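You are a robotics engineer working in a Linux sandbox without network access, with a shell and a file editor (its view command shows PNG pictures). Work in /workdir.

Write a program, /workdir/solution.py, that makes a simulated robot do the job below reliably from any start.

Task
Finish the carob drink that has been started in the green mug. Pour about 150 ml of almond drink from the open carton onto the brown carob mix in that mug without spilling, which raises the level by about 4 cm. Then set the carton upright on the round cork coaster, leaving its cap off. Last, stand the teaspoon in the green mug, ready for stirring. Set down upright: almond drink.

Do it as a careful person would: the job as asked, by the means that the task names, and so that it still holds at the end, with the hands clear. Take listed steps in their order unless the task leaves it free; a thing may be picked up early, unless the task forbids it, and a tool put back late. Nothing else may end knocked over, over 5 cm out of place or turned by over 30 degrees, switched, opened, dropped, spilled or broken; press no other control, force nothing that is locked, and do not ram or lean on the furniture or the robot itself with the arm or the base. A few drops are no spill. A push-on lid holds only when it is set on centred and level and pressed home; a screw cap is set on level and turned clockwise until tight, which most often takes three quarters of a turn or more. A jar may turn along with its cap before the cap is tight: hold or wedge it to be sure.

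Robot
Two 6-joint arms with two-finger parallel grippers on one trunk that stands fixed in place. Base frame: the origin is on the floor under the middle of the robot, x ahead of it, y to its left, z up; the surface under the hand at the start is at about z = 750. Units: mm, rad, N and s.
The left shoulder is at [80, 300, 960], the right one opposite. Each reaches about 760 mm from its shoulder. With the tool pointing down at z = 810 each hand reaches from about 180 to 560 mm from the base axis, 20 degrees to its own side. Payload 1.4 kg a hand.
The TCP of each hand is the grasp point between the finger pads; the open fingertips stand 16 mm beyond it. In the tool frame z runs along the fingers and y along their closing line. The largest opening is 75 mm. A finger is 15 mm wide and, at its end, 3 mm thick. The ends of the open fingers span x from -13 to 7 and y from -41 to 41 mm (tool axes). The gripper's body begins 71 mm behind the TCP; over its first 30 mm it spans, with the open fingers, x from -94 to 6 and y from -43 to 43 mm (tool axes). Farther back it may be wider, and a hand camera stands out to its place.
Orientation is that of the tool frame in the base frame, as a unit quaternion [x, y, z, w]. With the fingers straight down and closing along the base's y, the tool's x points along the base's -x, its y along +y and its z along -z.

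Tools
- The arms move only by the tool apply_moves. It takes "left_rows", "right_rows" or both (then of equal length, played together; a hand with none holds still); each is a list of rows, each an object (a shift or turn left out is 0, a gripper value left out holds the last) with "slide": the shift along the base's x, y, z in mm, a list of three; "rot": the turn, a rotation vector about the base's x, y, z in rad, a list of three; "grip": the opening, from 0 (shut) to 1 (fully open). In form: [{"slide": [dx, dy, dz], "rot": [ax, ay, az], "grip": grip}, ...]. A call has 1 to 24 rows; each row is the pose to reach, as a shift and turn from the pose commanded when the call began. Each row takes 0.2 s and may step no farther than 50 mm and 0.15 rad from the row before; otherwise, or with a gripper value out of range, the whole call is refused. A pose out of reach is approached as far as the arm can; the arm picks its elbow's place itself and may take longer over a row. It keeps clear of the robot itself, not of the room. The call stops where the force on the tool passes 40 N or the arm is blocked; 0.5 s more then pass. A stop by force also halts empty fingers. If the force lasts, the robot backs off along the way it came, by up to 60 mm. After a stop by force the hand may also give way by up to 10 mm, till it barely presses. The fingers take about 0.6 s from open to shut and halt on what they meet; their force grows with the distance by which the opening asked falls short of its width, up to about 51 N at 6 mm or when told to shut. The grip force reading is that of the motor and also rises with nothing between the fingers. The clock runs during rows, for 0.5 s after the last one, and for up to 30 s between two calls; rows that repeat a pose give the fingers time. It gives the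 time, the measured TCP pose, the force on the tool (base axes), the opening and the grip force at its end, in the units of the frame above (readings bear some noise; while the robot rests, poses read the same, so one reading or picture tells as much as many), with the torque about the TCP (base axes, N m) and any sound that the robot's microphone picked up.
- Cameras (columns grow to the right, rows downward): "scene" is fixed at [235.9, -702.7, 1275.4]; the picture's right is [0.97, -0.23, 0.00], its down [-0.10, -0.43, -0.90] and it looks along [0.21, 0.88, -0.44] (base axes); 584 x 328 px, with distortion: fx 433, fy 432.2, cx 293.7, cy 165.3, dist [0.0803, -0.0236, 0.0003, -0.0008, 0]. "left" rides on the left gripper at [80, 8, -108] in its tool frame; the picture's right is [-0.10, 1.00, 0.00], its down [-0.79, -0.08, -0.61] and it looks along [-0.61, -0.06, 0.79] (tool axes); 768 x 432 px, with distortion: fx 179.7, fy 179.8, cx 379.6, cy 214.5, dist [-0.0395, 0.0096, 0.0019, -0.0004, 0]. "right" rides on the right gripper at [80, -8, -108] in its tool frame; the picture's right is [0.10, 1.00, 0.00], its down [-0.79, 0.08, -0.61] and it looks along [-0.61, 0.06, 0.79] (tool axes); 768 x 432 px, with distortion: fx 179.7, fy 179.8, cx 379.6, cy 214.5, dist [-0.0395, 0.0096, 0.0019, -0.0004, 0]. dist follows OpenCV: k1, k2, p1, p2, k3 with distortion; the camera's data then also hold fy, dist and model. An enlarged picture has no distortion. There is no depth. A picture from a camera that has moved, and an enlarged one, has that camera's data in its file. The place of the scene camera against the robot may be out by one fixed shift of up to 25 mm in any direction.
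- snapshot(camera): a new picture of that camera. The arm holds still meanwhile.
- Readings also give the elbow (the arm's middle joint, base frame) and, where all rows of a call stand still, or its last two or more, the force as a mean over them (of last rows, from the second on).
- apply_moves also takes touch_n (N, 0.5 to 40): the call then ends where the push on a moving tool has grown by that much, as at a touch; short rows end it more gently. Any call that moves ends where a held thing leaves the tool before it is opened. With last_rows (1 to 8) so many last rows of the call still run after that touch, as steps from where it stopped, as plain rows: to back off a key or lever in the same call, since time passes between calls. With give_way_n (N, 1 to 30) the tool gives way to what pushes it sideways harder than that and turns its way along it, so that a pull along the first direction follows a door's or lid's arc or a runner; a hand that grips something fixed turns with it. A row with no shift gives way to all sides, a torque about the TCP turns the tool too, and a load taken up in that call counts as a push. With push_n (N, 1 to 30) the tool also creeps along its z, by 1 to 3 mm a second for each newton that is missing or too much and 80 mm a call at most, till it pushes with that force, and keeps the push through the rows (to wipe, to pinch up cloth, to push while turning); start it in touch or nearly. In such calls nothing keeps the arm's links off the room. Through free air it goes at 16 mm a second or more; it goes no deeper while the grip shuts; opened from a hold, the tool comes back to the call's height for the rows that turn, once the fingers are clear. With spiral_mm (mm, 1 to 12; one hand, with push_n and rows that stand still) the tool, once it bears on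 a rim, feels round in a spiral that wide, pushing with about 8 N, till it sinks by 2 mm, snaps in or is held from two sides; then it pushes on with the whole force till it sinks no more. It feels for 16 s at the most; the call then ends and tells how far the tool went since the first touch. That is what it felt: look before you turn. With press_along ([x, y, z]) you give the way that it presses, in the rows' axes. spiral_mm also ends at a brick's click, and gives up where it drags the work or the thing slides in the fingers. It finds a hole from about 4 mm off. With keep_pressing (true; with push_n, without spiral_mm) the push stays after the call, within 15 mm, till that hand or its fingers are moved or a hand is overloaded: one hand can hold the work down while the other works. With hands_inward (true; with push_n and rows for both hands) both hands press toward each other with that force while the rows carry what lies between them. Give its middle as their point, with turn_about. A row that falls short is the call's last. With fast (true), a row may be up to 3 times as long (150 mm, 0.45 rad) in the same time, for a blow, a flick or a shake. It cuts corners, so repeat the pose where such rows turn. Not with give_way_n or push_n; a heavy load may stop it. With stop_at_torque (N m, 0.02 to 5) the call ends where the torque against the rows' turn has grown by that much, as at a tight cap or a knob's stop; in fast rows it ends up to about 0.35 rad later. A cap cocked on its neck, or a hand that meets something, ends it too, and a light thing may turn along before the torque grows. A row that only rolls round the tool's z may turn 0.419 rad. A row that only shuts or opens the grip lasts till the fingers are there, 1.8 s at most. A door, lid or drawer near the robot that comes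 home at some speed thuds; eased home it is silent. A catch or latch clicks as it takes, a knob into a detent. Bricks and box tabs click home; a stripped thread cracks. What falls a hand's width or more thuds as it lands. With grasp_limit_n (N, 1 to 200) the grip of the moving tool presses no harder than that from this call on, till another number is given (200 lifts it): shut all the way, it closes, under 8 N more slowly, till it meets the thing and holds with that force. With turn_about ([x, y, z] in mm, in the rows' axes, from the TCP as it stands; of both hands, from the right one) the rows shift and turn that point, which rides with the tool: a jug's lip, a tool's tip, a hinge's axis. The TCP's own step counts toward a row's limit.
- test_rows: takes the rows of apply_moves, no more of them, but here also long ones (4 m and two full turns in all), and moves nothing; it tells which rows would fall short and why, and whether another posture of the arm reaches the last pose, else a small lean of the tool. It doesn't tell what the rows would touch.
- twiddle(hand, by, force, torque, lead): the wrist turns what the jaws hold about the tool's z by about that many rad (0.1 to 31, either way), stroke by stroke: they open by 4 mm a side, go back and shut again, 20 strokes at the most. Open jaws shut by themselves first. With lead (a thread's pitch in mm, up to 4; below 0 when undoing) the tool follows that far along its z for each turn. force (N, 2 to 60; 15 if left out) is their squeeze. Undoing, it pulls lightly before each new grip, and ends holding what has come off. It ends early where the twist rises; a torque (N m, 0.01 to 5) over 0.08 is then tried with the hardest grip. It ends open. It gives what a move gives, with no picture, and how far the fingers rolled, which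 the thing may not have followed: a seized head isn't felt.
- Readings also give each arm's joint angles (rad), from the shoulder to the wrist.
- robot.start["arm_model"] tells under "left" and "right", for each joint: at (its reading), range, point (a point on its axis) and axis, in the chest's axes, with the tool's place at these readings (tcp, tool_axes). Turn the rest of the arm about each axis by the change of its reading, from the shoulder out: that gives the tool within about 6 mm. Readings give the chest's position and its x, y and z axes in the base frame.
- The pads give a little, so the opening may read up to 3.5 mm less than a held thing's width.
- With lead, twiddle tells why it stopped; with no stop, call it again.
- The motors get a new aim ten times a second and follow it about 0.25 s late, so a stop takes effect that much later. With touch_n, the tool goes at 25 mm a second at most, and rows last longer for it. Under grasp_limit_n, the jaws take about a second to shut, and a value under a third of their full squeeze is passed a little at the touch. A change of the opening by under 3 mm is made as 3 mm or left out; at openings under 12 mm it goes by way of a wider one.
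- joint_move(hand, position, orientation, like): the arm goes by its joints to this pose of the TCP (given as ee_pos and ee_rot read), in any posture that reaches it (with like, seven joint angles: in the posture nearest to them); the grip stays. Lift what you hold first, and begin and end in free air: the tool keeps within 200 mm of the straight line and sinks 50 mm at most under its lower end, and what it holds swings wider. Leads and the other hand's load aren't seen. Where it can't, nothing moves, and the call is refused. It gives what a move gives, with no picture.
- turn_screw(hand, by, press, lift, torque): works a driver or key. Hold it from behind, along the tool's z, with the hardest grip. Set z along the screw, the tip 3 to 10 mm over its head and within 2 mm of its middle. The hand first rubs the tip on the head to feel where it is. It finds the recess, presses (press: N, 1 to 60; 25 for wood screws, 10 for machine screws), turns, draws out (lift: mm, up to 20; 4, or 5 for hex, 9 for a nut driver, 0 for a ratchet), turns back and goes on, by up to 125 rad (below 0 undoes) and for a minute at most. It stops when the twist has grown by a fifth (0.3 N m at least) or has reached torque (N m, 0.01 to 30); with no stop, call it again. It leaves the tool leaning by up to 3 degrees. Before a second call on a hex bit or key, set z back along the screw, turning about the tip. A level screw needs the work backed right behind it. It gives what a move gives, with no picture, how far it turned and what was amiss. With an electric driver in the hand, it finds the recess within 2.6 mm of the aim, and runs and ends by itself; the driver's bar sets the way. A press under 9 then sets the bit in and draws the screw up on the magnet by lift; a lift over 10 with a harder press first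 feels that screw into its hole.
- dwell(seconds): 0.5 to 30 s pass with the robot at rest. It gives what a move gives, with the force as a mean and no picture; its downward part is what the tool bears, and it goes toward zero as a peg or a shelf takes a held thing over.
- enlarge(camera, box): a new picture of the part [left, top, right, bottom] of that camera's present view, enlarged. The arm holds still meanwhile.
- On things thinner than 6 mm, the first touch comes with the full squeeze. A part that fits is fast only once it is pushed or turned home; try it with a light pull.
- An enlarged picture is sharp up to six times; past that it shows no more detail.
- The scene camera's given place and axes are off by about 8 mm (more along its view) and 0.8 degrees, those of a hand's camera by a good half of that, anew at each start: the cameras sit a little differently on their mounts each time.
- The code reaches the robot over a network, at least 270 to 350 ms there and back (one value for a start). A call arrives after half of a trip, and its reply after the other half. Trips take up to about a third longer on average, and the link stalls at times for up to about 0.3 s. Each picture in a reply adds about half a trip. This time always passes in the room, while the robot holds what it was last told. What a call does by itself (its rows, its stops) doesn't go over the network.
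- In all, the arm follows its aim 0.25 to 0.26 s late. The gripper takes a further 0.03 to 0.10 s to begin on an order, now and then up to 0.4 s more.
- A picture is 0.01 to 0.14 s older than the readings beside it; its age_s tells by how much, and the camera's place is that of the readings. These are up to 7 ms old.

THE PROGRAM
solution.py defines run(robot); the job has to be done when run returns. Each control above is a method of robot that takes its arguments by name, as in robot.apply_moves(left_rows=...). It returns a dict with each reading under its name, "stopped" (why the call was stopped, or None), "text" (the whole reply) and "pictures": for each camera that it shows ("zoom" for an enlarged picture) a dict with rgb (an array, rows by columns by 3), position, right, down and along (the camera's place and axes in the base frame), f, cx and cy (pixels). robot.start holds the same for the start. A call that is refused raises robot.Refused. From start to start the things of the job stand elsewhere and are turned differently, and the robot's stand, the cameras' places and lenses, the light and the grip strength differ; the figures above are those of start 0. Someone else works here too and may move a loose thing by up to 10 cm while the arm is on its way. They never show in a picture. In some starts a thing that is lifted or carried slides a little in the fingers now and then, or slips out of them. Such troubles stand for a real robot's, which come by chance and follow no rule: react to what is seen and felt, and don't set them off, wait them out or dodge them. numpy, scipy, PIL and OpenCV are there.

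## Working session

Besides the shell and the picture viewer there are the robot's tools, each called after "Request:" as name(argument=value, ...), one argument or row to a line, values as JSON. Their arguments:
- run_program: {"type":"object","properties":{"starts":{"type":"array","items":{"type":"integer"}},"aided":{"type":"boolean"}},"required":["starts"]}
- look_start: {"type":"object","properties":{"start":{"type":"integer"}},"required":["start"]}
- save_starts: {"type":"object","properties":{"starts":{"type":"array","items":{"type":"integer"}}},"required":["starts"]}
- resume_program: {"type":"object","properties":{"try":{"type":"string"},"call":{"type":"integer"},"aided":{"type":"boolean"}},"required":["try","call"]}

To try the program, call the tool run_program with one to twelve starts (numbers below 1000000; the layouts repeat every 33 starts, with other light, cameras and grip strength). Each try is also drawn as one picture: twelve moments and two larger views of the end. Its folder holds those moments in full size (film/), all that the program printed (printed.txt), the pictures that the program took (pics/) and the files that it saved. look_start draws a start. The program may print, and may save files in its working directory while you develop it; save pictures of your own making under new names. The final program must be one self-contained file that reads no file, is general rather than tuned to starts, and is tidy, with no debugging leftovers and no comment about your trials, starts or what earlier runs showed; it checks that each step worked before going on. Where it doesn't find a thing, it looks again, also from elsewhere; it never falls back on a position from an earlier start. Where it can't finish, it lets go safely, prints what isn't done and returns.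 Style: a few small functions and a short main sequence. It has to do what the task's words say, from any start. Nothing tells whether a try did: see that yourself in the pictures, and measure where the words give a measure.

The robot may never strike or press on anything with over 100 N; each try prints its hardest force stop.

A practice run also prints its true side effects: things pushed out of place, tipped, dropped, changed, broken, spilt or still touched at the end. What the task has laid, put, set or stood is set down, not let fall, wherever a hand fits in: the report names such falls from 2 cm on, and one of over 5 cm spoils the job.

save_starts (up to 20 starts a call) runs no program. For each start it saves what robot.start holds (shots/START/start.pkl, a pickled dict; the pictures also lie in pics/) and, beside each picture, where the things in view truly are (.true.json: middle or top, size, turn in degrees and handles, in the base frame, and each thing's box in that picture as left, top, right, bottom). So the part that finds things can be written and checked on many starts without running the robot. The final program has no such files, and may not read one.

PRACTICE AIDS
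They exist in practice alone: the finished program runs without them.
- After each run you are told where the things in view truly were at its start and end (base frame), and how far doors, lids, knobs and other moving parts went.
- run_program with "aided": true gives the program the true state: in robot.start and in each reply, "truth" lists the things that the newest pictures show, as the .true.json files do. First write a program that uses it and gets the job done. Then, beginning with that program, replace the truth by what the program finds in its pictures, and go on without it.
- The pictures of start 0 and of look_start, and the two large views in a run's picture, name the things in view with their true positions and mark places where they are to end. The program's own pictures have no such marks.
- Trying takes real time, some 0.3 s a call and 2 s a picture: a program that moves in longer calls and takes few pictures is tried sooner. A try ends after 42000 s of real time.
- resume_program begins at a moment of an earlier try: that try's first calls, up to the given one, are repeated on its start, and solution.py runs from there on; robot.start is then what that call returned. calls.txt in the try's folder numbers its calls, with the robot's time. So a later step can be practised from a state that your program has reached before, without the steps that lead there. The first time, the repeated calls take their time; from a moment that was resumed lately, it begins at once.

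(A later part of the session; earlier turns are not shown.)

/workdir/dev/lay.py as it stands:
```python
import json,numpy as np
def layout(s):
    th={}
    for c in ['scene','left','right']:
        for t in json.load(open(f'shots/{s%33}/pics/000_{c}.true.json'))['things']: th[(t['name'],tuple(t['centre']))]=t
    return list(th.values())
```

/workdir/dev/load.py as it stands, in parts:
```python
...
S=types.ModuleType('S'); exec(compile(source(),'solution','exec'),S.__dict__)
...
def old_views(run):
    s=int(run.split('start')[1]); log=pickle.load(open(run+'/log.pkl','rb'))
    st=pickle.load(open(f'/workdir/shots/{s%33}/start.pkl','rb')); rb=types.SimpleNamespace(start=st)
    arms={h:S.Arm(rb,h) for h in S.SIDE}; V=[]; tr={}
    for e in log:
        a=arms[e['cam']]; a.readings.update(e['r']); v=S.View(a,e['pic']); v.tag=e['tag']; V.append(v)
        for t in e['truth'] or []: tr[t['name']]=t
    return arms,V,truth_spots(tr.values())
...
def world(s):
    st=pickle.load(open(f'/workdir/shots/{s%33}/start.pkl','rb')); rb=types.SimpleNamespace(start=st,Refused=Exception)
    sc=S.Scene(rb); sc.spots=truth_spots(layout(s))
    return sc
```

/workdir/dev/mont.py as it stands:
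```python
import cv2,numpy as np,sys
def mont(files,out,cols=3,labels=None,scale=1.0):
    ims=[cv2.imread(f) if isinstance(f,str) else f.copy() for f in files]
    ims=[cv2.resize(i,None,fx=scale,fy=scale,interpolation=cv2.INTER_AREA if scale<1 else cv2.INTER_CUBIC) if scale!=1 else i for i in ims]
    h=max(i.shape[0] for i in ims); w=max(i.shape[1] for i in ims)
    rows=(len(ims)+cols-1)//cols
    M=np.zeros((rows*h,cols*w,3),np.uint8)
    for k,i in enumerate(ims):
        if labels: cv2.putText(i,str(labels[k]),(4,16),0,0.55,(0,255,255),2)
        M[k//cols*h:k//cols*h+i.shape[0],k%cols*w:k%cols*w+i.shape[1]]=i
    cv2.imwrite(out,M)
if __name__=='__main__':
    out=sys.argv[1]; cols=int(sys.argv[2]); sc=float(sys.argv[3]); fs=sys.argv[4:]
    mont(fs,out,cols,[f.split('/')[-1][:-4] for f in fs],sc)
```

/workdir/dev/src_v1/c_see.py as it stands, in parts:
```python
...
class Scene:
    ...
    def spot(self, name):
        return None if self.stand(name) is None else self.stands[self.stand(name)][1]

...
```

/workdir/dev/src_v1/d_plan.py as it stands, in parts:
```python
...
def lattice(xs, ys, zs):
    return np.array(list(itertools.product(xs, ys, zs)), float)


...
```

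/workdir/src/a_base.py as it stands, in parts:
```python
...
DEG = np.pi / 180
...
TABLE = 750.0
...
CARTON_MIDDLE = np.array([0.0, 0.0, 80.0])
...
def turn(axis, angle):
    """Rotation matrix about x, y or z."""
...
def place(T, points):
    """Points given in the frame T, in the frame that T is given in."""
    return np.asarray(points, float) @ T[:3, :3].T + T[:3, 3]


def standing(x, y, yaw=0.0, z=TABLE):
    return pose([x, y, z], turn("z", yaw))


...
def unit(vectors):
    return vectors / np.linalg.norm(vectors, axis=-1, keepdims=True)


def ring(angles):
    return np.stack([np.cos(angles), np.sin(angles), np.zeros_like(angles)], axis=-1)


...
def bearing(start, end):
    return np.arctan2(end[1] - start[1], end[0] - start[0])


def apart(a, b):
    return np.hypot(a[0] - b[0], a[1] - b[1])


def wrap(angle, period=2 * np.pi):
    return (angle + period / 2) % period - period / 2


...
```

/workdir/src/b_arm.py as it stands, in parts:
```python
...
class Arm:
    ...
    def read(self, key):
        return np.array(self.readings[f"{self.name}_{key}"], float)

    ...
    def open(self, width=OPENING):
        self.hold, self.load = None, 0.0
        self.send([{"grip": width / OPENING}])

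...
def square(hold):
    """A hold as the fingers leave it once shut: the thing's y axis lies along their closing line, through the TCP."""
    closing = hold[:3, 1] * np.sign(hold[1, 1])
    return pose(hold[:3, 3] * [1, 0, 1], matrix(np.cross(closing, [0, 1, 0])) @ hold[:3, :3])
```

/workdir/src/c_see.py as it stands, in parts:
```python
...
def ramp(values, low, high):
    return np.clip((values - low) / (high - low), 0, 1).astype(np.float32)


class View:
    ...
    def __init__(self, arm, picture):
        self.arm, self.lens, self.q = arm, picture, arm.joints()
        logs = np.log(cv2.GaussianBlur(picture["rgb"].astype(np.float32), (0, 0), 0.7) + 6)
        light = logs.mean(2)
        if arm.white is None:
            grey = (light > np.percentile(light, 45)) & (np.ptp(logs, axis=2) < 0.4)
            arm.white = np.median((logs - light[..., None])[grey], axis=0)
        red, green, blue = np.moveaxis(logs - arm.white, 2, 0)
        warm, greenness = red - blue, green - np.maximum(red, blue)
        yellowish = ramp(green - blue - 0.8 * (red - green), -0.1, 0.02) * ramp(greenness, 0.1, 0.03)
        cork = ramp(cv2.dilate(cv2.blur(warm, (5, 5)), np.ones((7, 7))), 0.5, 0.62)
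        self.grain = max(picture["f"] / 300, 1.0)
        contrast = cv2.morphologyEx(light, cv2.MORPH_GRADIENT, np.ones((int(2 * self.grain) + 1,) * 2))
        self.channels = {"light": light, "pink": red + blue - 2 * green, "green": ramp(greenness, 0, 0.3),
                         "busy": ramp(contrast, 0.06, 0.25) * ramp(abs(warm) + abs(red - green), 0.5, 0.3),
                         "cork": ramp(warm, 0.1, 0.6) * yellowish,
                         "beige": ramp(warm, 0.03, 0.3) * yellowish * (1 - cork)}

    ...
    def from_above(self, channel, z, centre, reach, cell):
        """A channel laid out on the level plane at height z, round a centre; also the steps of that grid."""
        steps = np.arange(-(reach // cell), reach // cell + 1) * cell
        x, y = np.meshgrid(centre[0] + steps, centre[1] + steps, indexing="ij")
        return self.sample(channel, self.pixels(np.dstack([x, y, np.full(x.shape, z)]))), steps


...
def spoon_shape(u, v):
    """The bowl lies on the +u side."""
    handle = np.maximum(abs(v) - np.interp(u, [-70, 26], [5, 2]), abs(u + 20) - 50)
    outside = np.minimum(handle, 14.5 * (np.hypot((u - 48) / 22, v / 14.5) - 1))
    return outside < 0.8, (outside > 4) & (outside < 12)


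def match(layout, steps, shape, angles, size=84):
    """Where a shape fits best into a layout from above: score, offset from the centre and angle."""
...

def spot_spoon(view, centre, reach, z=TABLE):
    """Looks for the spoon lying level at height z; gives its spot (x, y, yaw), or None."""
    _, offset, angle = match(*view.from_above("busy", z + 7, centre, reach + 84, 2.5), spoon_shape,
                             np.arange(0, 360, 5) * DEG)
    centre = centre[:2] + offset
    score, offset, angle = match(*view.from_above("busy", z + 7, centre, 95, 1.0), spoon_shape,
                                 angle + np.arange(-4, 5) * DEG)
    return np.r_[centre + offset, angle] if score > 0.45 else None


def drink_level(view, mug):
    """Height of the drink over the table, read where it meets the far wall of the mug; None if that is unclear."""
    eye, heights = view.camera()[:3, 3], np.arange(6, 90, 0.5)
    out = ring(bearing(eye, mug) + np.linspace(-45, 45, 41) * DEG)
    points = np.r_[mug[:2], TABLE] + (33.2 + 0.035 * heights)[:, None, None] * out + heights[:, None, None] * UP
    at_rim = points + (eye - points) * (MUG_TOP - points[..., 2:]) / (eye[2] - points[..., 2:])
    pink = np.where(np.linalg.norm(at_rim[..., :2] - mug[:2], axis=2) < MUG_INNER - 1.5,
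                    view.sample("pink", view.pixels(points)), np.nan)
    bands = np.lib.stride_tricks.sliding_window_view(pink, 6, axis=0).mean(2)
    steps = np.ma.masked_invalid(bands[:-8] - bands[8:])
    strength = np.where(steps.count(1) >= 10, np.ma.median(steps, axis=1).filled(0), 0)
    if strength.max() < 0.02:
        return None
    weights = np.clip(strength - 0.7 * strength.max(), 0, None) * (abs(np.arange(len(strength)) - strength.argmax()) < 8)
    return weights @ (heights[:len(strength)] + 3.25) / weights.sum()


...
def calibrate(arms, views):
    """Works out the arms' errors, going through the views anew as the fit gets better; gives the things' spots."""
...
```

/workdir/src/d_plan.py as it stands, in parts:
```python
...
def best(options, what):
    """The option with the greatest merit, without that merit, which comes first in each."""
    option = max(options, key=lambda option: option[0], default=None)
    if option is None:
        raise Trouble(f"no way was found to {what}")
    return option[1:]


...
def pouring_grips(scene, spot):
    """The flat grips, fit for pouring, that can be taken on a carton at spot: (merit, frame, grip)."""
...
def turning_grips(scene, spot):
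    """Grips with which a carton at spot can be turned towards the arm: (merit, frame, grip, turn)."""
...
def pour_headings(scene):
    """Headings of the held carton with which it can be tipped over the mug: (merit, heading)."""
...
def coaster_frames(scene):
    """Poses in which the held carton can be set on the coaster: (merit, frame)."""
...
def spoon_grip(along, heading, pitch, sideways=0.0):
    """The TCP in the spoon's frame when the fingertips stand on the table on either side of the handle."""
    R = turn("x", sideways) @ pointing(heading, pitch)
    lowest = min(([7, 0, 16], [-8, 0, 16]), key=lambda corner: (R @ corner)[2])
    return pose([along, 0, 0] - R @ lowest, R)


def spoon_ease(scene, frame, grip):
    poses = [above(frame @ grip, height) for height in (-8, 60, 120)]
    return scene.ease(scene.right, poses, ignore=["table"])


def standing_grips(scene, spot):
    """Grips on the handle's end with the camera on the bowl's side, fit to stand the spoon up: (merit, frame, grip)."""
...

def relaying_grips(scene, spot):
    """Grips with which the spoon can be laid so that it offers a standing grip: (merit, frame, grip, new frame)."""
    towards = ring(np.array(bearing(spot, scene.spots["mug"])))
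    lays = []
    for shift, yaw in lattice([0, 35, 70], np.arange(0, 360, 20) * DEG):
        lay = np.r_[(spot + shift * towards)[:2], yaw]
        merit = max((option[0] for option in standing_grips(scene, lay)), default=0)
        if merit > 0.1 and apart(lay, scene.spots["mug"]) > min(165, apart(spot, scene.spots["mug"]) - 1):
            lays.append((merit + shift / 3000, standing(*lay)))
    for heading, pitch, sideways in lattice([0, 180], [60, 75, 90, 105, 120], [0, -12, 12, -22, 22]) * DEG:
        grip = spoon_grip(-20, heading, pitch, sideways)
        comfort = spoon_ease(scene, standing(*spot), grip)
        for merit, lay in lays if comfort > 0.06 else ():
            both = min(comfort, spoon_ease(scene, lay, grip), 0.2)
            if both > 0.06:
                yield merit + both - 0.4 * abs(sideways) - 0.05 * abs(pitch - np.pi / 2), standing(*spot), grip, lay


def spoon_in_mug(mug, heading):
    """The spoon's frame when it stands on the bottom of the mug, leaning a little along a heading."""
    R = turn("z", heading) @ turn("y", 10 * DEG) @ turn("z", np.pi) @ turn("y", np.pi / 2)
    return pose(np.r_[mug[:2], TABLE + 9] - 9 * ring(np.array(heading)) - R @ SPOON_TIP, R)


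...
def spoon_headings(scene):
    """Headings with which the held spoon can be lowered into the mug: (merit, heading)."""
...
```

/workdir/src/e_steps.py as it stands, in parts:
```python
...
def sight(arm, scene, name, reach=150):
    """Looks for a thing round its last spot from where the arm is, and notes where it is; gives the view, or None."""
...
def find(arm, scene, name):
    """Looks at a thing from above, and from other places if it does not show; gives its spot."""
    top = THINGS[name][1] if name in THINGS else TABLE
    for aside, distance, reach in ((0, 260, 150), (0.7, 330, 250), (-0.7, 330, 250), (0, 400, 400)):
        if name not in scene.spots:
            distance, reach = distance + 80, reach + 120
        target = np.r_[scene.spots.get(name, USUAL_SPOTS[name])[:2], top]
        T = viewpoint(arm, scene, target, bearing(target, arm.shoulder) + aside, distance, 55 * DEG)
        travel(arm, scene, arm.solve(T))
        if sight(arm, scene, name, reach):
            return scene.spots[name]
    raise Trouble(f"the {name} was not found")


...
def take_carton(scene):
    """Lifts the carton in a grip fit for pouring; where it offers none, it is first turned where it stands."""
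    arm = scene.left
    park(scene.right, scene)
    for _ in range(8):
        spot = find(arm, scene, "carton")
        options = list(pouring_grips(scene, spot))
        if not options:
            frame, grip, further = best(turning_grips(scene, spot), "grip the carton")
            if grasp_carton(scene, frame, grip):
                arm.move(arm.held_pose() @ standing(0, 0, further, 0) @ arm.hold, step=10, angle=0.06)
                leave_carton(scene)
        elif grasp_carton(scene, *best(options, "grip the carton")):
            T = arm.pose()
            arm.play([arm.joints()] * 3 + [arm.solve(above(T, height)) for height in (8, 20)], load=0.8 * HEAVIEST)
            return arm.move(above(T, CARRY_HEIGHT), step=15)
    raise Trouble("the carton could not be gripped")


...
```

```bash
        return None
    scene.spots["mug"] = seen[0]
    return drink_level(view, seen[0])


def tip(scene, heading, start, end, pace):
    """Changes the carton's tilt, by about pace in each row."""
    tilts = np.linspace(start, end, int(abs(end - start) / pace + 0.99) + 1)[1:]
    scene.left.move(*[pour_pose(scene.spots["mug"], scene.left.hold, heading, tilt) for tilt in tilts], angle=0.125)


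def trickle(scene, heading, goal):
    """Tips the carton step by step, keeping the level rising gently, until it is about to reach the goal."""
    arm, tilt, level, rate = scene.left, DRY_TILT, watch_mug(scene), 0.0
    try:
        while level is not None and level + 1.1 * rate < goal - 1 and tilt < LAST_TILT:
            step = 2.5 * DEG if rate < 0.5 else np.clip(0.7 * (3.0 - rate), -1, 1.5) * DEG
            clock, before, tilt = arm.readings["clock"], level, min(tilt + step, LAST_TILT)
            arm.move(pour_pose(scene.spots["mug"], arm.hold, heading, tilt))
            level = watch_mug(scene)
            rate = 0.0 if level is None else max(level - before, 0) / (arm.readings["clock"] - clock)
    finally:
        if arm.hold is not None:
            tip(scene, heading, tilt, DRY_TILT, 6.5 * DEG)
            tip(scene, heading, DRY_TILT, 0, 4 * DEG)


def pour_drink(scene):
    """Pours until the level in the mug has risen by RISE."""
    left, right = scene.arms
    take_carton(scene)
    for _ in range(5):
        if not sight(right, scene, "mug"):
            find(right, scene, "mug")
        mug = scene.spots["mug"]
        heading, = best(pour_headings(scene), "tip the carton over the mug")
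        poses = [pour_pose(mug, left.hold, heading, tilt) for tilt in np.linspace(0, LAST_TILT, 6)]
        postures = [left.solve(T) for T in between(left.pose(), poses[0], 80, 0.4) + poses]
        swept = np.vstack([left.body(left.aim(q, load)) for q in postures if q is not None for load in (0, left.load)])
        travel(right, scene, right.solve(viewpoint(right, scene, np.r_[mug[:2], MUG_TOP - 20], heading - POUR_SIDE,
                                                   330, 55 * DEG, swept)))
        level = watch_mug(scene)
        if level is None:
            continue
        scene.first_level = scene.first_level or level
        if level > scene.first_level + RISE - 6:
            return
        carry(scene, poses[0])
        if watch_mug(scene) is not None:
            tip(scene, heading, 0, DRY_TILT, 3 * DEG)
            trickle(scene, heading, scene.first_level + RISE)
    raise Trouble("the level in the mug did not come right")


def set_carton_on_coaster(scene):
    """Sets the carton on the coaster and looks that it stands there."""
    left, right = scene.arms
    if left.hold is None:
        take_carton(scene)
    for _ in range(4):
        coaster = find(right, scene, "coaster")
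        frame, = best(coaster_frames(scene), "reach the coaster")
        swept = np.vstack([left.body(left.aim(q, left.load)) for q in
                           np.linspace(left.joints(), left.solve(above(frame @ left.hold, 100)), 5)])
        travel(right, scene, right.solve(viewpoint(right, scene, np.r_[coaster[:2], TABLE + 60],
                                                   bearing(coaster, right.shoulder), 380, 42 * DEG, swept)))
        carry(scene, above(frame @ left.hold, CARRY_HEIGHT))
        right.look(around(coaster, 100, TABLE + 240))
        set_down(scene, frame)
        park(right, scene)
        if apart(find(left, scene, "carton"), coaster) < 20:
            return park(left, scene)
        take_carton(scene)
    raise Trouble("the carton did not come to stand on the coaster")


# ---------------------------------------------------------------- the spoon

def touch_down(arm, T):
    """Lowers the fingertips to T and on in small steps, until the table stops them."""
    arm.move(above(T, 14), step=20)
    for _ in range(8):
        before = arm.pose()[2, 3]
        arm.move(above(T, before - T[2, 3] - 5))
        if before - arm.pose()[2, 3] < 2 and before < T[2, 3] + 9:
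            return
    raise Trouble("the fingertips did not meet the table")


def grasp_spoon(scene, frame, grip):
    """Picks up the spoon that was seen at frame; False if it turns out not to be there."""
    arm = scene.right
    arm.open(40)
    travel(arm, scene, arm.solve(above(frame @ grip, 120)))
    expected = scene.spots["spoon"]
    if not sight(arm, scene, "spoon", 20) or apart(scene.spots["spoon"], expected) > 20 or abs(
            wrap(scene.spots["spoon"][2] - expected[2])) > 0.15:
        return False
    frame = standing(*scene.spots["spoon"])
    touch_down(arm, frame @ grip)
    frame = above(frame, (arm.pose() - frame @ grip)[2, 3])
    arm.look(around(expected, 90))
    gripped = arm.shut(frame, 1.5, 13)
    if not gripped:
        arm.open(40)
    arm.move(above(arm.pose(), 35), step=15)
    return gripped


def lay_spoon(scene, frame):
    """Lays the spoon on the table at frame and draws the hand up."""
    arm = scene.right
    T = frame @ arm.hold
    arm.swing(arm.solve(above(T, 35)))
    touch_down(arm, T)
    arm.open(40)
    arm.move(above(T, 120), step=25)
    scene.spots["spoon"] = np.r_[frame[:2, 3], bearing((0, 0), frame[:2, 0])]


def take_spoon(scene):
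    """Lifts the spoon in a grip fit to stand it up; where it offers none, it is first laid another way round."""
    arm = scene.right
    for _ in range(8):
        spot = find(arm, scene, "spoon")
        options = list(standing_grips(scene, spot))
        if not options:
            frame, grip, lay = best(relaying_grips(scene, spot), "grip the spoon")
            if grasp_spoon(scene, frame, grip):
                lay_spoon(scene, lay)
            else:
                arm.move(above(frame @ grip, 120))
        else:
            frame, grip = best(options, "grip the spoon")
            gripped = grasp_spoon(scene, frame, grip)
            arm.move(above(frame @ grip, 120))
            if gripped:
                return
    raise Trouble("the spoon could not be gripped")


def stand_spoon(scene):
    """Stands the spoon in the mug, bowl down, and looks that it is there."""
    left, right = scene.arms
    take_spoon(scene)
    right.look(box=[0, 0, 768, 432])
    mug = find(left, scene, "mug")
    heading, = best(spoon_headings(scene), "bring the spoon over the mug")
    T = spoon_in_mug(mug, heading) @ right.hold
    swept = np.vstack([right.body(q) for q in np.linspace(right.joints(), right.solve(above(T, 115)), 5)])
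    travel(left, scene, left.solve(viewpoint(left, scene, np.r_[mug[:2], MUG_TOP + 40], heading + np.pi / 2, 330,
                                             30 * DEG, swept)))
    travel(right, scene, right.solve(above(T, 135)))
    right.move(above(T, 115))
    left.look(around(mug, 70, MUG_TOP + 170))
    right.look(box=[0, 0, 768, 432])
    right.move(above(T, 15), step=15)
    right.move(T)
    left.look(around(mug, 70, MUG_TOP + 170))
    right.open(35)
    right.move(backed_off(T), above(backed_off(T), 80), step=20)
    left.look(around(mug, 70, MUG_TOP + 170))
    park(right, scene)
    park(left, scene)


E
python3 - <<'E'
p='/workdir/src/d_plan.py'; s=open(p).read()
s=s.replace('''CARTON_POINTS = lattice''','''# Where to look first
WORK_AREA = np.array([(280, -160, 750), (280, -160, 850), (280, 400, 750), (280, 400, 950), (760, -100, 750),
                      (760, 320, 750), (680, 320, 950)])
USUAL_SPOTS = {"mug": (480, 0), "coaster": (560, 150), "carton": (460, 230), "spoon": (430, -170)}
CARTON_POINTS = lattice''')
open(p,'w').write(s)
p='/workdir/dev/load.py'; s=open(p).read()
i=s.index('def world(s)')
s=s[:i]+'''def world(s):
    st=pickle.load(open(f'/workdir/shots/{s%33}/start.pkl','rb')); rb=types.SimpleNamespace(start=st,Refused=Exception)
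    sc=S.Scene(rb); sc.spots=truth_spots(layout(s))
    return sc
'''
open(p,'w').write(s)
E
cat > dev/t.py <<'E'
from load import *
import time
globals().update({k:v for k,v in S.__dict__.items() if not k.startswith('__')})
np.set_printoptions(precision=0,suppress=True,linewidth=200)
for s in (33,34,35,36):
    a,W,tr=old_views(f'runs/006_start{s}'); t=time.time(); sp=calibrate(list(a.values()),[v for v in W if v.tag=='survey']); print(s,{k:(sp[k]-tr[k])[:2] for k in sp},round(time.time()-t))
    for v in W[-2:]:
        t=time.time(); f=spot_spoon(v,np.array([430,-170.]),270); sc=match(*v.from_above('busy',757,tr['spoon'],95,1.0),spoon_shape,tr['spoon'][2]+np.arange(-4,5)*DEG)[0]
        print('  spoon',None if f is None else ((f-tr['spoon'])[:2],round(np.degrees(wrap(f[2]-tr['spoon'][2])),1)),round(float(sc),2),round(time.time()-t,1))
arms,stands,V=replay('runs/011_start27','runs/010_start27/state.pkl'); mug=[s for n,s in stands if n=='mug'][-1]; out=[]
for i,v in V.items():
    if v.arm.name=='right':
        r=refine(v,'mug',mug); out.append(None if r is None else drink_level(v,r[0]))
print([None if x is None else round(float(x),1) for x in out])
E
python3 dev/t.py
```

```text
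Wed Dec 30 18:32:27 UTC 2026
33 {'mug': array([1., 1.]), 'coaster': array([ 1., -0.]), 'carton': array([4., 0.])} 12
  spoon (array([ 3., -2.]), np.float64(2.0)) 0.58 0.4
  spoon (array([ 2., -2.]), np.float64(1.0)) 0.54 0.4
34 {'coaster': array([-3.,  2.]), 'mug': array([-0.,  2.]), 'carton': array([3., 1.])} 9
  spoon (array([0., 2.]), np.float64(1.0)) 0.5 0.3
  spoon (array([ 0., -4.]), np.float64(0.0)) 0.52 0.3
35 {'coaster': array([-4.,  0.]), 'mug': array([-6.,  1.]), 'carton': array([-0.,  1.])} 9
  spoon (array([374., 210.]), np.float64(-4.0)) 0.46 0.3
  spoon (array([-2.,  0.]), np.float64(-1.0)) 0.54 0.3
36 {'mug': array([ 3., -1.]), 'coaster': array([ 0., -0.]), 'carton': array([ 5., -0.])} 10
  spoon (array([-1.,  1.]), np.float64(-5.0)) 0.53 0.3
  spoon (array([ 0., -8.]), np.float64(-4.0)) 0.52 0.4
[26.3, 25.8, 26.7, 25.5, 29.4, 33.2, 38.2, 45.2, 50.1, 58.8, 63.9, 66.5, 69.0, 70.0, 69.4, 69.2]
```

```bash
cd /workdir; cat > dev/t.py <<'E'
from load import *
from mont import mont
import cv2
globals().update({k:v for k,v in S.__dict__.items() if not k.startswith('__')})
np.set_printoptions(precision=0,suppress=True,linewidth=200)
import os
if not os.path.exists('dev/SP.pkl'):
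    D=[]
    for s in (33,34,35,36):
        a,W,tr=old_views(f'runs/006_start{s}'); calibrate(list(a.values()),[v for v in W if v.tag=='survey']); D.append((s,{h:x.error for h,x in a.items()}))
    pickle.dump(D,open('dev/SP.pkl','wb'))
ims=[]
for s,err in pickle.load(open('dev/SP.pkl','rb')):
    a,W,tr=old_views(f'runs/006_start{s}')
    for h in a: a[h].error=err[h]
    for v in W[-2:]:
        b,_=v.from_above('busy',757,tr['spoon'],100,1.0); ims.append(cv2.cvtColor(np.uint8(np.nan_to_num(b)*255),cv2.COLOR_GRAY2BGR))
        l,_=v.from_above('light',757,tr['spoon'],100,1.0); l=np.nan_to_num(l,nan=np.nanmedian(l)); u=np.uint8(np.clip((l-np.median(l))*128+128,0,255)); d=abs(u.astype(float)-cv2.medianBlur(u,45))/128
        ims.append(cv2.cvtColor(np.uint8(ramp(d,0.05,0.25)*255),cv2.COLOR_GRAY2BGR))
mont(ims,'dev/m.png',8,None,1.1)
E
python3 dev/t.py
```

```text
(no output)
```

View /workdir/dev/m.png

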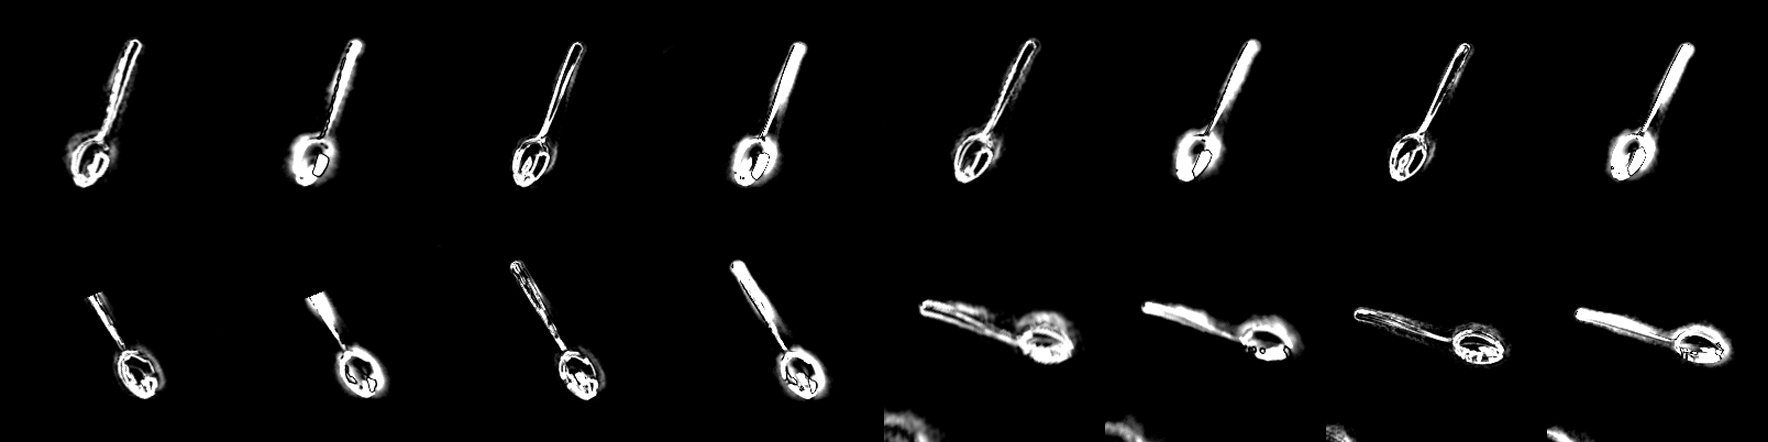

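```bash
cd /workdir; python3 - <<'E'
p='/workdir/src/c_see.py'; s=open(p).read()
i=s.index('def spot_spoon'); j=s.index('def drink_level')
s=s[:i]+'''def spot_spoon(view, centre, reach, z=TABLE):
    """Looks for the spoon lying level at height z, coarsely and then finely; gives its spot (x, y, yaw), or None."""
    angles = np.arange(0, 360, 5) * DEG
    for cell, span in ((2.5, reach + 84), (1.0, 95)):
        layout, steps = view.from_above("busy", z + 7, centre, span, cell)
        disc = cv2.getStructuringElement(cv2.MORPH_ELLIPSE, (int(12 / cell) + 1,) * 2)
        solid = cv2.morphologyEx(np.nan_to_num(layout), cv2.MORPH_CLOSE, disc)
        score, offset, angle = match(solid, steps, spoon_shape, angles)
        centre, angles = centre[:2] + offset, angle + np.arange(-4, 5) * DEG
    return np.r_[centre, angle] if score > 0.6 else None


'''+s[j:]
s=s.replace("return outside < 0.8, (outside > 4) & (outside < 12)","return outside < 0.8, (outside > 4) & (outside < 14)")
open(p,'w').write(s)
E
cat > dev/t.py <<'E'
from load import *
import time
globals().update({k:v for k,v in S.__dict__.items() if not k.startswith('__')})
np.set_printoptions(precision=0,suppress=True,linewidth=200)
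m0=S.match; last=[0]
def m(*a,**k):
    r=m0(*a,**k); last[0]=r[0]; return r
S.match=m
for s,err in pickle.load(open('dev/SP.pkl','rb')):
    a,W,tr=old_views(f'runs/006_start{s}')
    for h in a: a[h].error=err[h]
    o=[]
    for v in W:
        f=spot_spoon(v,np.array([430,-170.]),300); o.append(f'{last[0]:.2f}'+('' if f is None else f'({apart(f,tr["spoon"]):.0f})'))
    print(s,*o)
S.match=m0
for s in range(33):
    sc=world(s); L,R=sc.arms; t=time.time(); out=[s]; spot=sc.spots['carton']
    try:
        for k in range(4):
            o=list(pouring_grips(sc,spot))
            if o: break
            f,g,fur=best(turning_grips(sc,spot),'turn'); h=square(g); Tn=f@g@np.linalg.inv(h)@standing(0,0,fur,0)
            out.append(f'turn p{np.degrees(np.arcsin(-g[2,2])):.0f} ask{np.degrees(np.arctan2(-g[0,1],g[1,1])):.0f} f{np.degrees(fur):.0f}'); spot=np.r_[Tn[:2,3],bearing((0,0),Tn[:2,0])]
        me=max(x[0] for x in o); f,g=best(o,'g'); L.hold=g; L.load=9; L.load_point=place(np.linalg.inv(g),CARTON_MIDDLE); del sc.spots['carton']
        out.append(f'grip p{np.degrees(np.arcsin(-g[2,2])):.0f} {me:.2f}')
        o=list(pour_headings(sc)); out.append(f'pour {max(x[0] for x in o):.2f}'); h,=best(o,'p'); out.append(f'h{np.degrees(h):.0f}')
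        o=list(coaster_frames(sc)); out.append(f'coast {max(x[0] for x in o):.2f}'); sc.spots['carton']=sc.spots['coaster']; spot=sc.spots['spoon']
        o=list(standing_grips(sc,spot))
        if not o:
            o=list(relaying_grips(sc,spot)); me=max(x[0] for x in o); f,g,lay=best(o,'relay'); n=np.r_[lay[:2,3],bearing((0,0),lay[:2,0])]; out.append(f'relay {me:.2f} z{g[:3,2]*100} shift {apart(n,spot):.0f} turn {np.degrees(wrap(n[2]-spot[2])):.0f}'); spot=n; o=list(standing_grips(sc,spot))
        out.append(f'spoon {max(x[0] for x in o):.2f}'); f,g=best(o,'s'); R.hold=g; o=list(spoon_headings(sc)); out.append(f'mug {max(x[0] for x in o):.2f}')
    except Exception as e: out.append('FAIL '+repr(e))
    print(*out,f't{time.time()-t:.0f}')
E
python3 dev/t.py
```

```text
33 0.70(1) 0.54 0.38 0.61(4) 0.81(1) 0.70(2) 0.42 0.85(2) 0.81(4) 0.85(2) 0.86(2) 0.89(2)
34 0.70(2) 0.39 0.38 0.55 0.81(1) 0.44 0.48 0.68(489) 0.62(389) 0.58 0.84(2) 0.87(4)
35 0.63(11) 0.52 0.58 0.38 0.76(11) 0.43 0.57 0.68(395) 0.79(9) 0.69(8) 0.63(3) 0.80(2)
36 0.60(187) 0.48 0.59 0.57 0.70(167) 0.72(4) 0.48 0.66(587) 0.62(132) 0.62(236) 0.70(3) 0.76(8)
0 grip p18 0.12 pour 0.25 h-35 coast 0.30 spoon 0.12 mug 0.20 t0
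1 grip p30 -0.03 pour 0.25 h-40 coast 0.22 relay 0.41 z[   0.    0. -100.] shift 35 turn 108 spoon 0.20 mug 0.20 t1
2 grip p18 0.15 pour 0.25 h-30 coast 0.29 relay 0.42 z[   0.    0. -100.] shift 70 turn 49 spoon 0.20 mug 0.20 t2
3 turn p60 ask-0 f45 grip p18 0.15 pour 0.25 h-40 coast 0.30 spoon 0.17 mug 0.20 t1
4 grip p18 0.15 pour 0.25 h-40 coast 0.20 spoon 0.20 mug 0.20 t0
5 grip p18 0.15 pour 0.25 h-40 coast 0.24 relay 0.37 z[-50.   0. -87.] shift 0 turn -109 spoon 0.20 mug 0.20 t1
6 grip p18 0.15 pour 0.25 h-30 coast 0.30 relay 0.41 z[   0.    0. -100.] shift 35 turn 87 spoon 0.20 mug 0.20 t1
7 grip p18 0.13 pour 0.25 h-35 coast 0.30 FAIL ValueError('max() iterable argument is empty') t0
8 grip p18 0.15 pour 0.25 h-35 coast 0.30 relay 0.39 z[ 26.   0. -97.] shift 0 turn 56 spoon 0.20 mug 0.20 t1
9 grip p18 0.15 pour 0.25 h-30 coast 0.20 spoon 0.17 mug 0.17 t0
10 grip p18 0.15 pour 0.25 h-40 coast 0.30 relay 0.11 z[ 50.  32. -80.] shift 0 turn 50 spoon 0.20 mug 0.20 t0
11 turn p40 ask-23 f-45 grip p18 0.15 pour 0.25 h-30 coast 0.18 relay 0.39 z[-50.   0. -87.] shift 35 turn -76 spoon 0.20 mug 0.20 t1
12 grip p18 0.15 pour 0.25 h-30 coast 0.30 relay 0.41 z[ 26.   0. -97.] shift 70 turn 100 spoon 0.20 mug 0.20 t1
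13 grip p26 0.03 pour 0.25 h-45 coast 0.30 relay 0.33 z[-26.   0. -97.] shift 0 turn -143 spoon 0.20 mug 0.20 t0
14 grip p18 0.15 pour 0.25 h-30 coast 0.30 relay 0.21 z[-26. -20. -94.] shift 0 turn -116 spoon 0.18 mug 0.20 t0
15 grip p18 0.15 pour 0.25 h-30 coast 0.30 FAIL ValueError('max() iterable argument is empty') t0
16 grip p30 0.05 pour 0.25 h-40 coast 0.30 spoon 0.20 mug 0.20 t0
17 grip p18 0.15 pour 0.25 h-35 coast 0.27 FAIL ValueError('max() iterable argument is empty') t0
18 grip p18 0.12 pour 0.25 h-35 coast 0.30 relay 0.34 z[ 50.   0. -87.] shift 70 turn 43 spoon 0.14 mug 0.20 t0
19 grip p18 0.15 pour 0.25 h-30 coast 0.30 spoon 0.20 mug 0.20 t0
20 grip p26 0.05 pour 0.25 h-25 coast 0.30 relay 0.42 z[  -0.    0. -100.] shift 70 turn -137 spoon 0.20 mug 0.20 t1
21 grip p18 0.15 pour 0.25 h-40 coast 0.30 spoon 0.17 mug 0.17 t0
22 grip p18 0.15 pour 0.25 h-45 coast 0.30 relay 0.42 z[  -0.    0. -100.] shift 70 turn -51 spoon 0.20 mug 0.20 t1
23 grip p18 0.15 pour 0.25 h-30 coast 0.30 spoon 0.08 mug 0.20 t0
24 turn p70 ask-0 f-45 grip p18 0.15 pour 0.25 h-35 coast 0.19 spoon 0.15 mug 0.19 t1
25 grip p18 0.15 pour 0.25 h-35 coast 0.20 relay 0.41 z[-26.   0. -97.] shift 70 turn -104 spoon 0.20 mug 0.20 t0
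26 turn p60 ask-0 f45 grip p18 0.15 pour 0.25 h-35 coast 0.30 relay 0.42 z[   0.    0. -100.] shift 70 turn 73 spoon 0.20 mug 0.20 t2
27 grip p18 0.15 pour 0.25 h-35 coast 0.30 relay 0.40 z[ 26.   0. -97.] shift 35 turn 73 spoon 0.20 mug 0.20 t0
28 grip p18 0.15 pour 0.25 h-35 coast 0.30 spoon 0.17 mug 0.17 t0
29 turn p60 ask-0 f45 grip p18 0.15 pour 0.25 h-45 coast 0.27 relay 0.32 z[ 50.   0. -87.] shift 0 turn 47 spoon 0.20 mug 0.20 t1
30 grip p18 0.13 pour 0.25 h-35 coast 0.30 relay 0.16 z[-50. -32. -80.] shift 0 turn -79 spoon 0.20 mug 0.20 t0
31 grip p18 0.13 pour 0.15 h-25 coast 0.20 spoon 0.20 mug 0.20 t0
32 turn p20 ask23 f45 grip p18 0.15 pour 0.25 h-45 coast 0.29 relay 0.16 z[ 26. -36. -90.] shift 0 turn -41 spoon 0.18 mug 0.20 t0
```

```bash
cd /workdir; python3 - <<'E'
p='/workdir/src/c_see.py'; s=open(p).read()
s=s.replace('''"busy": ramp(contrast, 0.06, 0.25) * ramp(abs(warm) + abs(red - green), 0.5, 0.3),''','''"busy": ramp(contrast, 0.06, 0.25),''')
s=s.replace('''def drink_level''','''def bare_table(view, spoon):
    """Gives a function that tells for points near the spoon how far the table round them is bare, but for the spoon."""
    layout, steps = view.from_above("busy", TABLE, spoon, 250, 2)
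    u, v, _ = np.moveaxis(lattice(steps, steps, [0]).reshape(*layout.shape, 3) @ turn("z", spoon[2]), 2, 0)
    bare = (cv2.blur(np.nan_to_num(layout, nan=1), (3, 3)) < 0.3) | ((abs(u) < 86) & (abs(v) < 30))
    room = 2 * cv2.distanceTransform(bare.astype(np.uint8), cv2.DIST_L2, 3)
    return lambda points: map_coordinates(room, (points[:, :2] - spoon[:2] - steps[0]).T / 2, order=0)


def drink_level''')
open(p,'w').write(s)
p='/workdir/src/d_plan.py'; s=open(p).read()
i=s.index('def relaying_grips'); j=s.index('def spoon_in_mug')
s=s[:i]+'''def spoon_lays(scene, spot, bare):
    """Frames on the bare table where the spoon would offer a standing grip, or lie nearer the arm: (merit, frame)."""
    shoulder = scene.right.shoulder
    for shift, way in [(0, 0), *lattice([45, 95, 150], np.arange(0, 360, 45) * DEG)]:
        middle = np.r_[spot[:2], 0] + shift * ring(np.array(way))
        nearer = apart(spot, shoulder) - apart(middle, shoulder)
        if nearer < -40 or (shift and bare(np.linspace(spot * [1, 1, 0], middle, 30)).min() < 22):
            continue
        for yaw in np.arange(0, 360, 15) * DEG:
            frame = standing(middle[0], middle[1], yaw)
            room = bare(place(frame, lattice([-60, -20, 20, 60], [0], [0]))).min()
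            if room > 25:
                offer = max((merit for merit, _, _ in standing_grips(scene, (middle[0], middle[1], yaw))), default=0)
                if offer > 0.1 or nearer > 40:
                    yield offer + min(room, 50) / 500 + (nearer - 1.2 * shift) / 4000, frame


def relaying_grips(scene, spot, bare):
    """Grips with which the spoon can be laid better: (merit, frame, grip, new frame)."""
    lays = sorted(spoon_lays(scene, spot, bare), key=lambda lay: -lay[0])
    for heading, pitch, sideways in lattice([0, 180], [60, 75, 90, 105, 120], [0, -12, 12, -22, 22]) * DEG:
        grip = spoon_grip(-20, heading, pitch, sideways)
        comfort = min(spoon_ease(scene, standing(*spot), grip), 0.15)
        for merit, lay in lays if comfort > 0.05 else ():
            if spoon_ease(scene, lay, grip) > 0.08:
                yield merit + comfort - 0.3 * abs(sideways) - 0.05 * abs(pitch - np.pi / 2), standing(*spot), grip, lay
                break


'''+s[j:]
open(p,'w').write(s)
p='/workdir/src/e_steps.py'; s=open(p).read()
s=s.replace('''    """Looks at a thing from above, and from other places if it does not show; gives its spot."""''','''    """Looks at a thing from above, and from other places if it does not show; gives its spot and the view."""''')
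s=s.replace('''        if sight(arm, scene, name, reach):
            return scene.spots[name]
''','''        view = sight(arm, scene, name, reach)
        if view:
            return scene.spots[name], view
''')
s=s.replace('spot = find(arm, scene, "carton")','spot, _ = find(arm, scene, "carton")').replace('coaster = find(right, scene, "coaster")','coaster, _ = find(right, scene, "coaster")').replace('apart(find(left, scene, "carton"), coaster)','apart(find(left, scene, "carton")[0], coaster)').replace('spot = find(arm, scene, "spoon")','spot, view = find(arm, scene, "spoon")').replace('relaying_grips(scene, spot)','relaying_grips(scene, spot, bare_table(view, spot))').replace('mug = find(left, scene, "mug")','mug, _ = find(left, scene, "mug")')
open(p,'w').write(s)
E
cat > dev/t.py <<'E'
from load import *
import time
globals().update({k:v for k,v in S.__dict__.items() if not k.startswith('__')})
np.set_printoptions(precision=0,suppress=True,linewidth=200)
for s in range(33):
    sc=world(s); L,R=sc.arms; t=time.time(); out=[s]; sc.spots['carton']=sc.spots['coaster']; spot=sc.spots['spoon']; mug=sc.spots['mug']; d=unit((mug-np.r_[R.shoulder,0])*[1,1,0])
    def bare(P):
        edge=P[:,0]-170 if s not in(17,29) else (P[:,:2]-([545,-260] if s==17 else [435,-235]))@np.array([np.cos(.44),np.sin(.44)])
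        return np.minimum.reduce([edge,np.linalg.norm(P[:,:2]-mug[:2],axis=1)-60,np.linalg.norm(P[:,:2]-(mug+60*d)[:2],axis=1)-60])
    try:
        for k in range(4):
            o=list(standing_grips(sc,spot))
            if o: break
            o=list(relaying_grips(sc,spot,bare)); me=max(x[0] for x in o); f,g,lay=best(o,'relay'); n=np.r_[lay[:2,3],bearing((0,0),lay[:2,0])]; out.append(f'relay {me:.2f} z{g[:3,2]*100} shift {apart(n,spot):.0f} turn {np.degrees(wrap(n[2]-spot[2])):.0f}'); spot=n
        out.append(f'spoon {max(x[0] for x in o):.2f}')
    except Exception as e: out.append('FAIL '+repr(e))
    print(*out,f't{time.time()-t:.0f}')
E
python3 dev/t.py
```

```text
0 spoon 0.12 t0
1 relay 0.45 z[   0.    0. -100.] shift 0 turn 88 spoon 0.20 t1
2 relay 0.45 z[   0.    0. -100.] shift 0 turn 44 spoon 0.20 t1
3 spoon 0.17 t0
4 spoon 0.20 t0
5 relay 0.42 z[-50.   0. -87.] shift 0 turn -124 spoon 0.20 t1
6 relay 0.45 z[   0.    0. -100.] shift 0 turn 37 spoon 0.20 t1
7 relay 0.43 z[-26.   0. -97.] shift 45 turn -147 spoon 0.20 t1
8 relay 0.44 z[ 26.   0. -97.] shift 0 turn 46 spoon 0.20 t1
9 spoon 0.17 t0
10 relay 0.30 z[ 50.  32. -80.] shift 45 turn -60 spoon 0.20 t1
11 relay 0.44 z[-26.   0. -97.] shift 0 turn -91 spoon 0.20 t1
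12 relay 0.44 z[ 26.   0. -97.] shift 0 turn 95 spoon 0.20 t1
13 relay 0.44 z[-26.   0. -97.] shift 0 turn -148 spoon 0.20 t1
14 relay 0.42 z[-50.   0. -87.] shift 45 turn -111 spoon 0.20 t1
15 relay 0.28 z[-26. -20. -94.] shift 95 turn -106 spoon 0.20 t0
16 spoon 0.20 t0
17 relay 0.36 z[ 26.  20. -94.] shift 45 turn -15 spoon 0.20 t0
18 relay 0.42 z[ 50.   0. -87.] shift 45 turn 38 spoon 0.20 t0
19 spoon 0.20 t0
20 relay 0.45 z[  -0.    0. -100.] shift 0 turn -147 spoon 0.20 t1
21 spoon 0.17 t0
22 relay 0.45 z[  -0.    0. -100.] shift 0 turn -56 spoon 0.20 t1
23 spoon 0.08 t0
24 spoon 0.15 t0
25 relay 0.44 z[-26.   0. -97.] shift 0 turn -114 spoon 0.20 t1
26 relay 0.45 z[   0.    0. -100.] shift 0 turn 53 spoon 0.20 t1
27 relay 0.44 z[ 26.   0. -97.] shift 0 turn 68 spoon 0.20 t1
28 spoon 0.17 t0
29 relay 0.40 z[ 50.   0. -87.] shift 0 turn 57 spoon 0.20 t0
30 relay 0.29 z[-50. -32. -80.] shift 0 turn -79 spoon 0.20 t1
31 spoon 0.20 t0
32 relay 0.32 z[ 26. -36. -90.] shift 0 turn -46 spoon 0.20 t0
```

```bash
cd /workdir; df -h . | tail -1; du -sh runs; ls runs/007_start27 runs/007_start27/pics | head -50; tail -5 runs/007_start27/calls.txt | cut -c1-200
```

```text
/dev/vda        252G  2.0G   80G   3% /
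474M	runs
runs/007_start27:
calls.txt
film
film.png
log.pkl
pics
printed.txt
solution.py
state.pkl

runs/007_start27/pics:
000_left.json
000_left.png
000_right.json
000_right.png
000_scene.json
000_scene.png
006_zoom.json
006_zoom.png
007_zoom.json
007_zoom.png
010_zoom.json
010_zoom.png
013_zoom.json
013_zoom.png
015_zoom.json
015_zoom.png
016_zoom.json
016_zoom.png
020_zoom.json
020_zoom.png
021_zoom.json
021_zoom.png
024_zoom.json
024_zoom.png
026_zoom.json
026_zoom.png
029_zoom.json
029_zoom.png
030_zoom.json
030_zoom.png
033_zoom.json
033_zoom.png
037_zoom.json
037_zoom.png
039_zoom.json
039_zoom.png
041_zoom.json
041_zoom.png
043_zoom.json
40 72.4 s enlarge
41 72.9 s enlarge
42 74.2 s apply_moves
43 74.5 s enlarge
44 75.0 s enlarge
```

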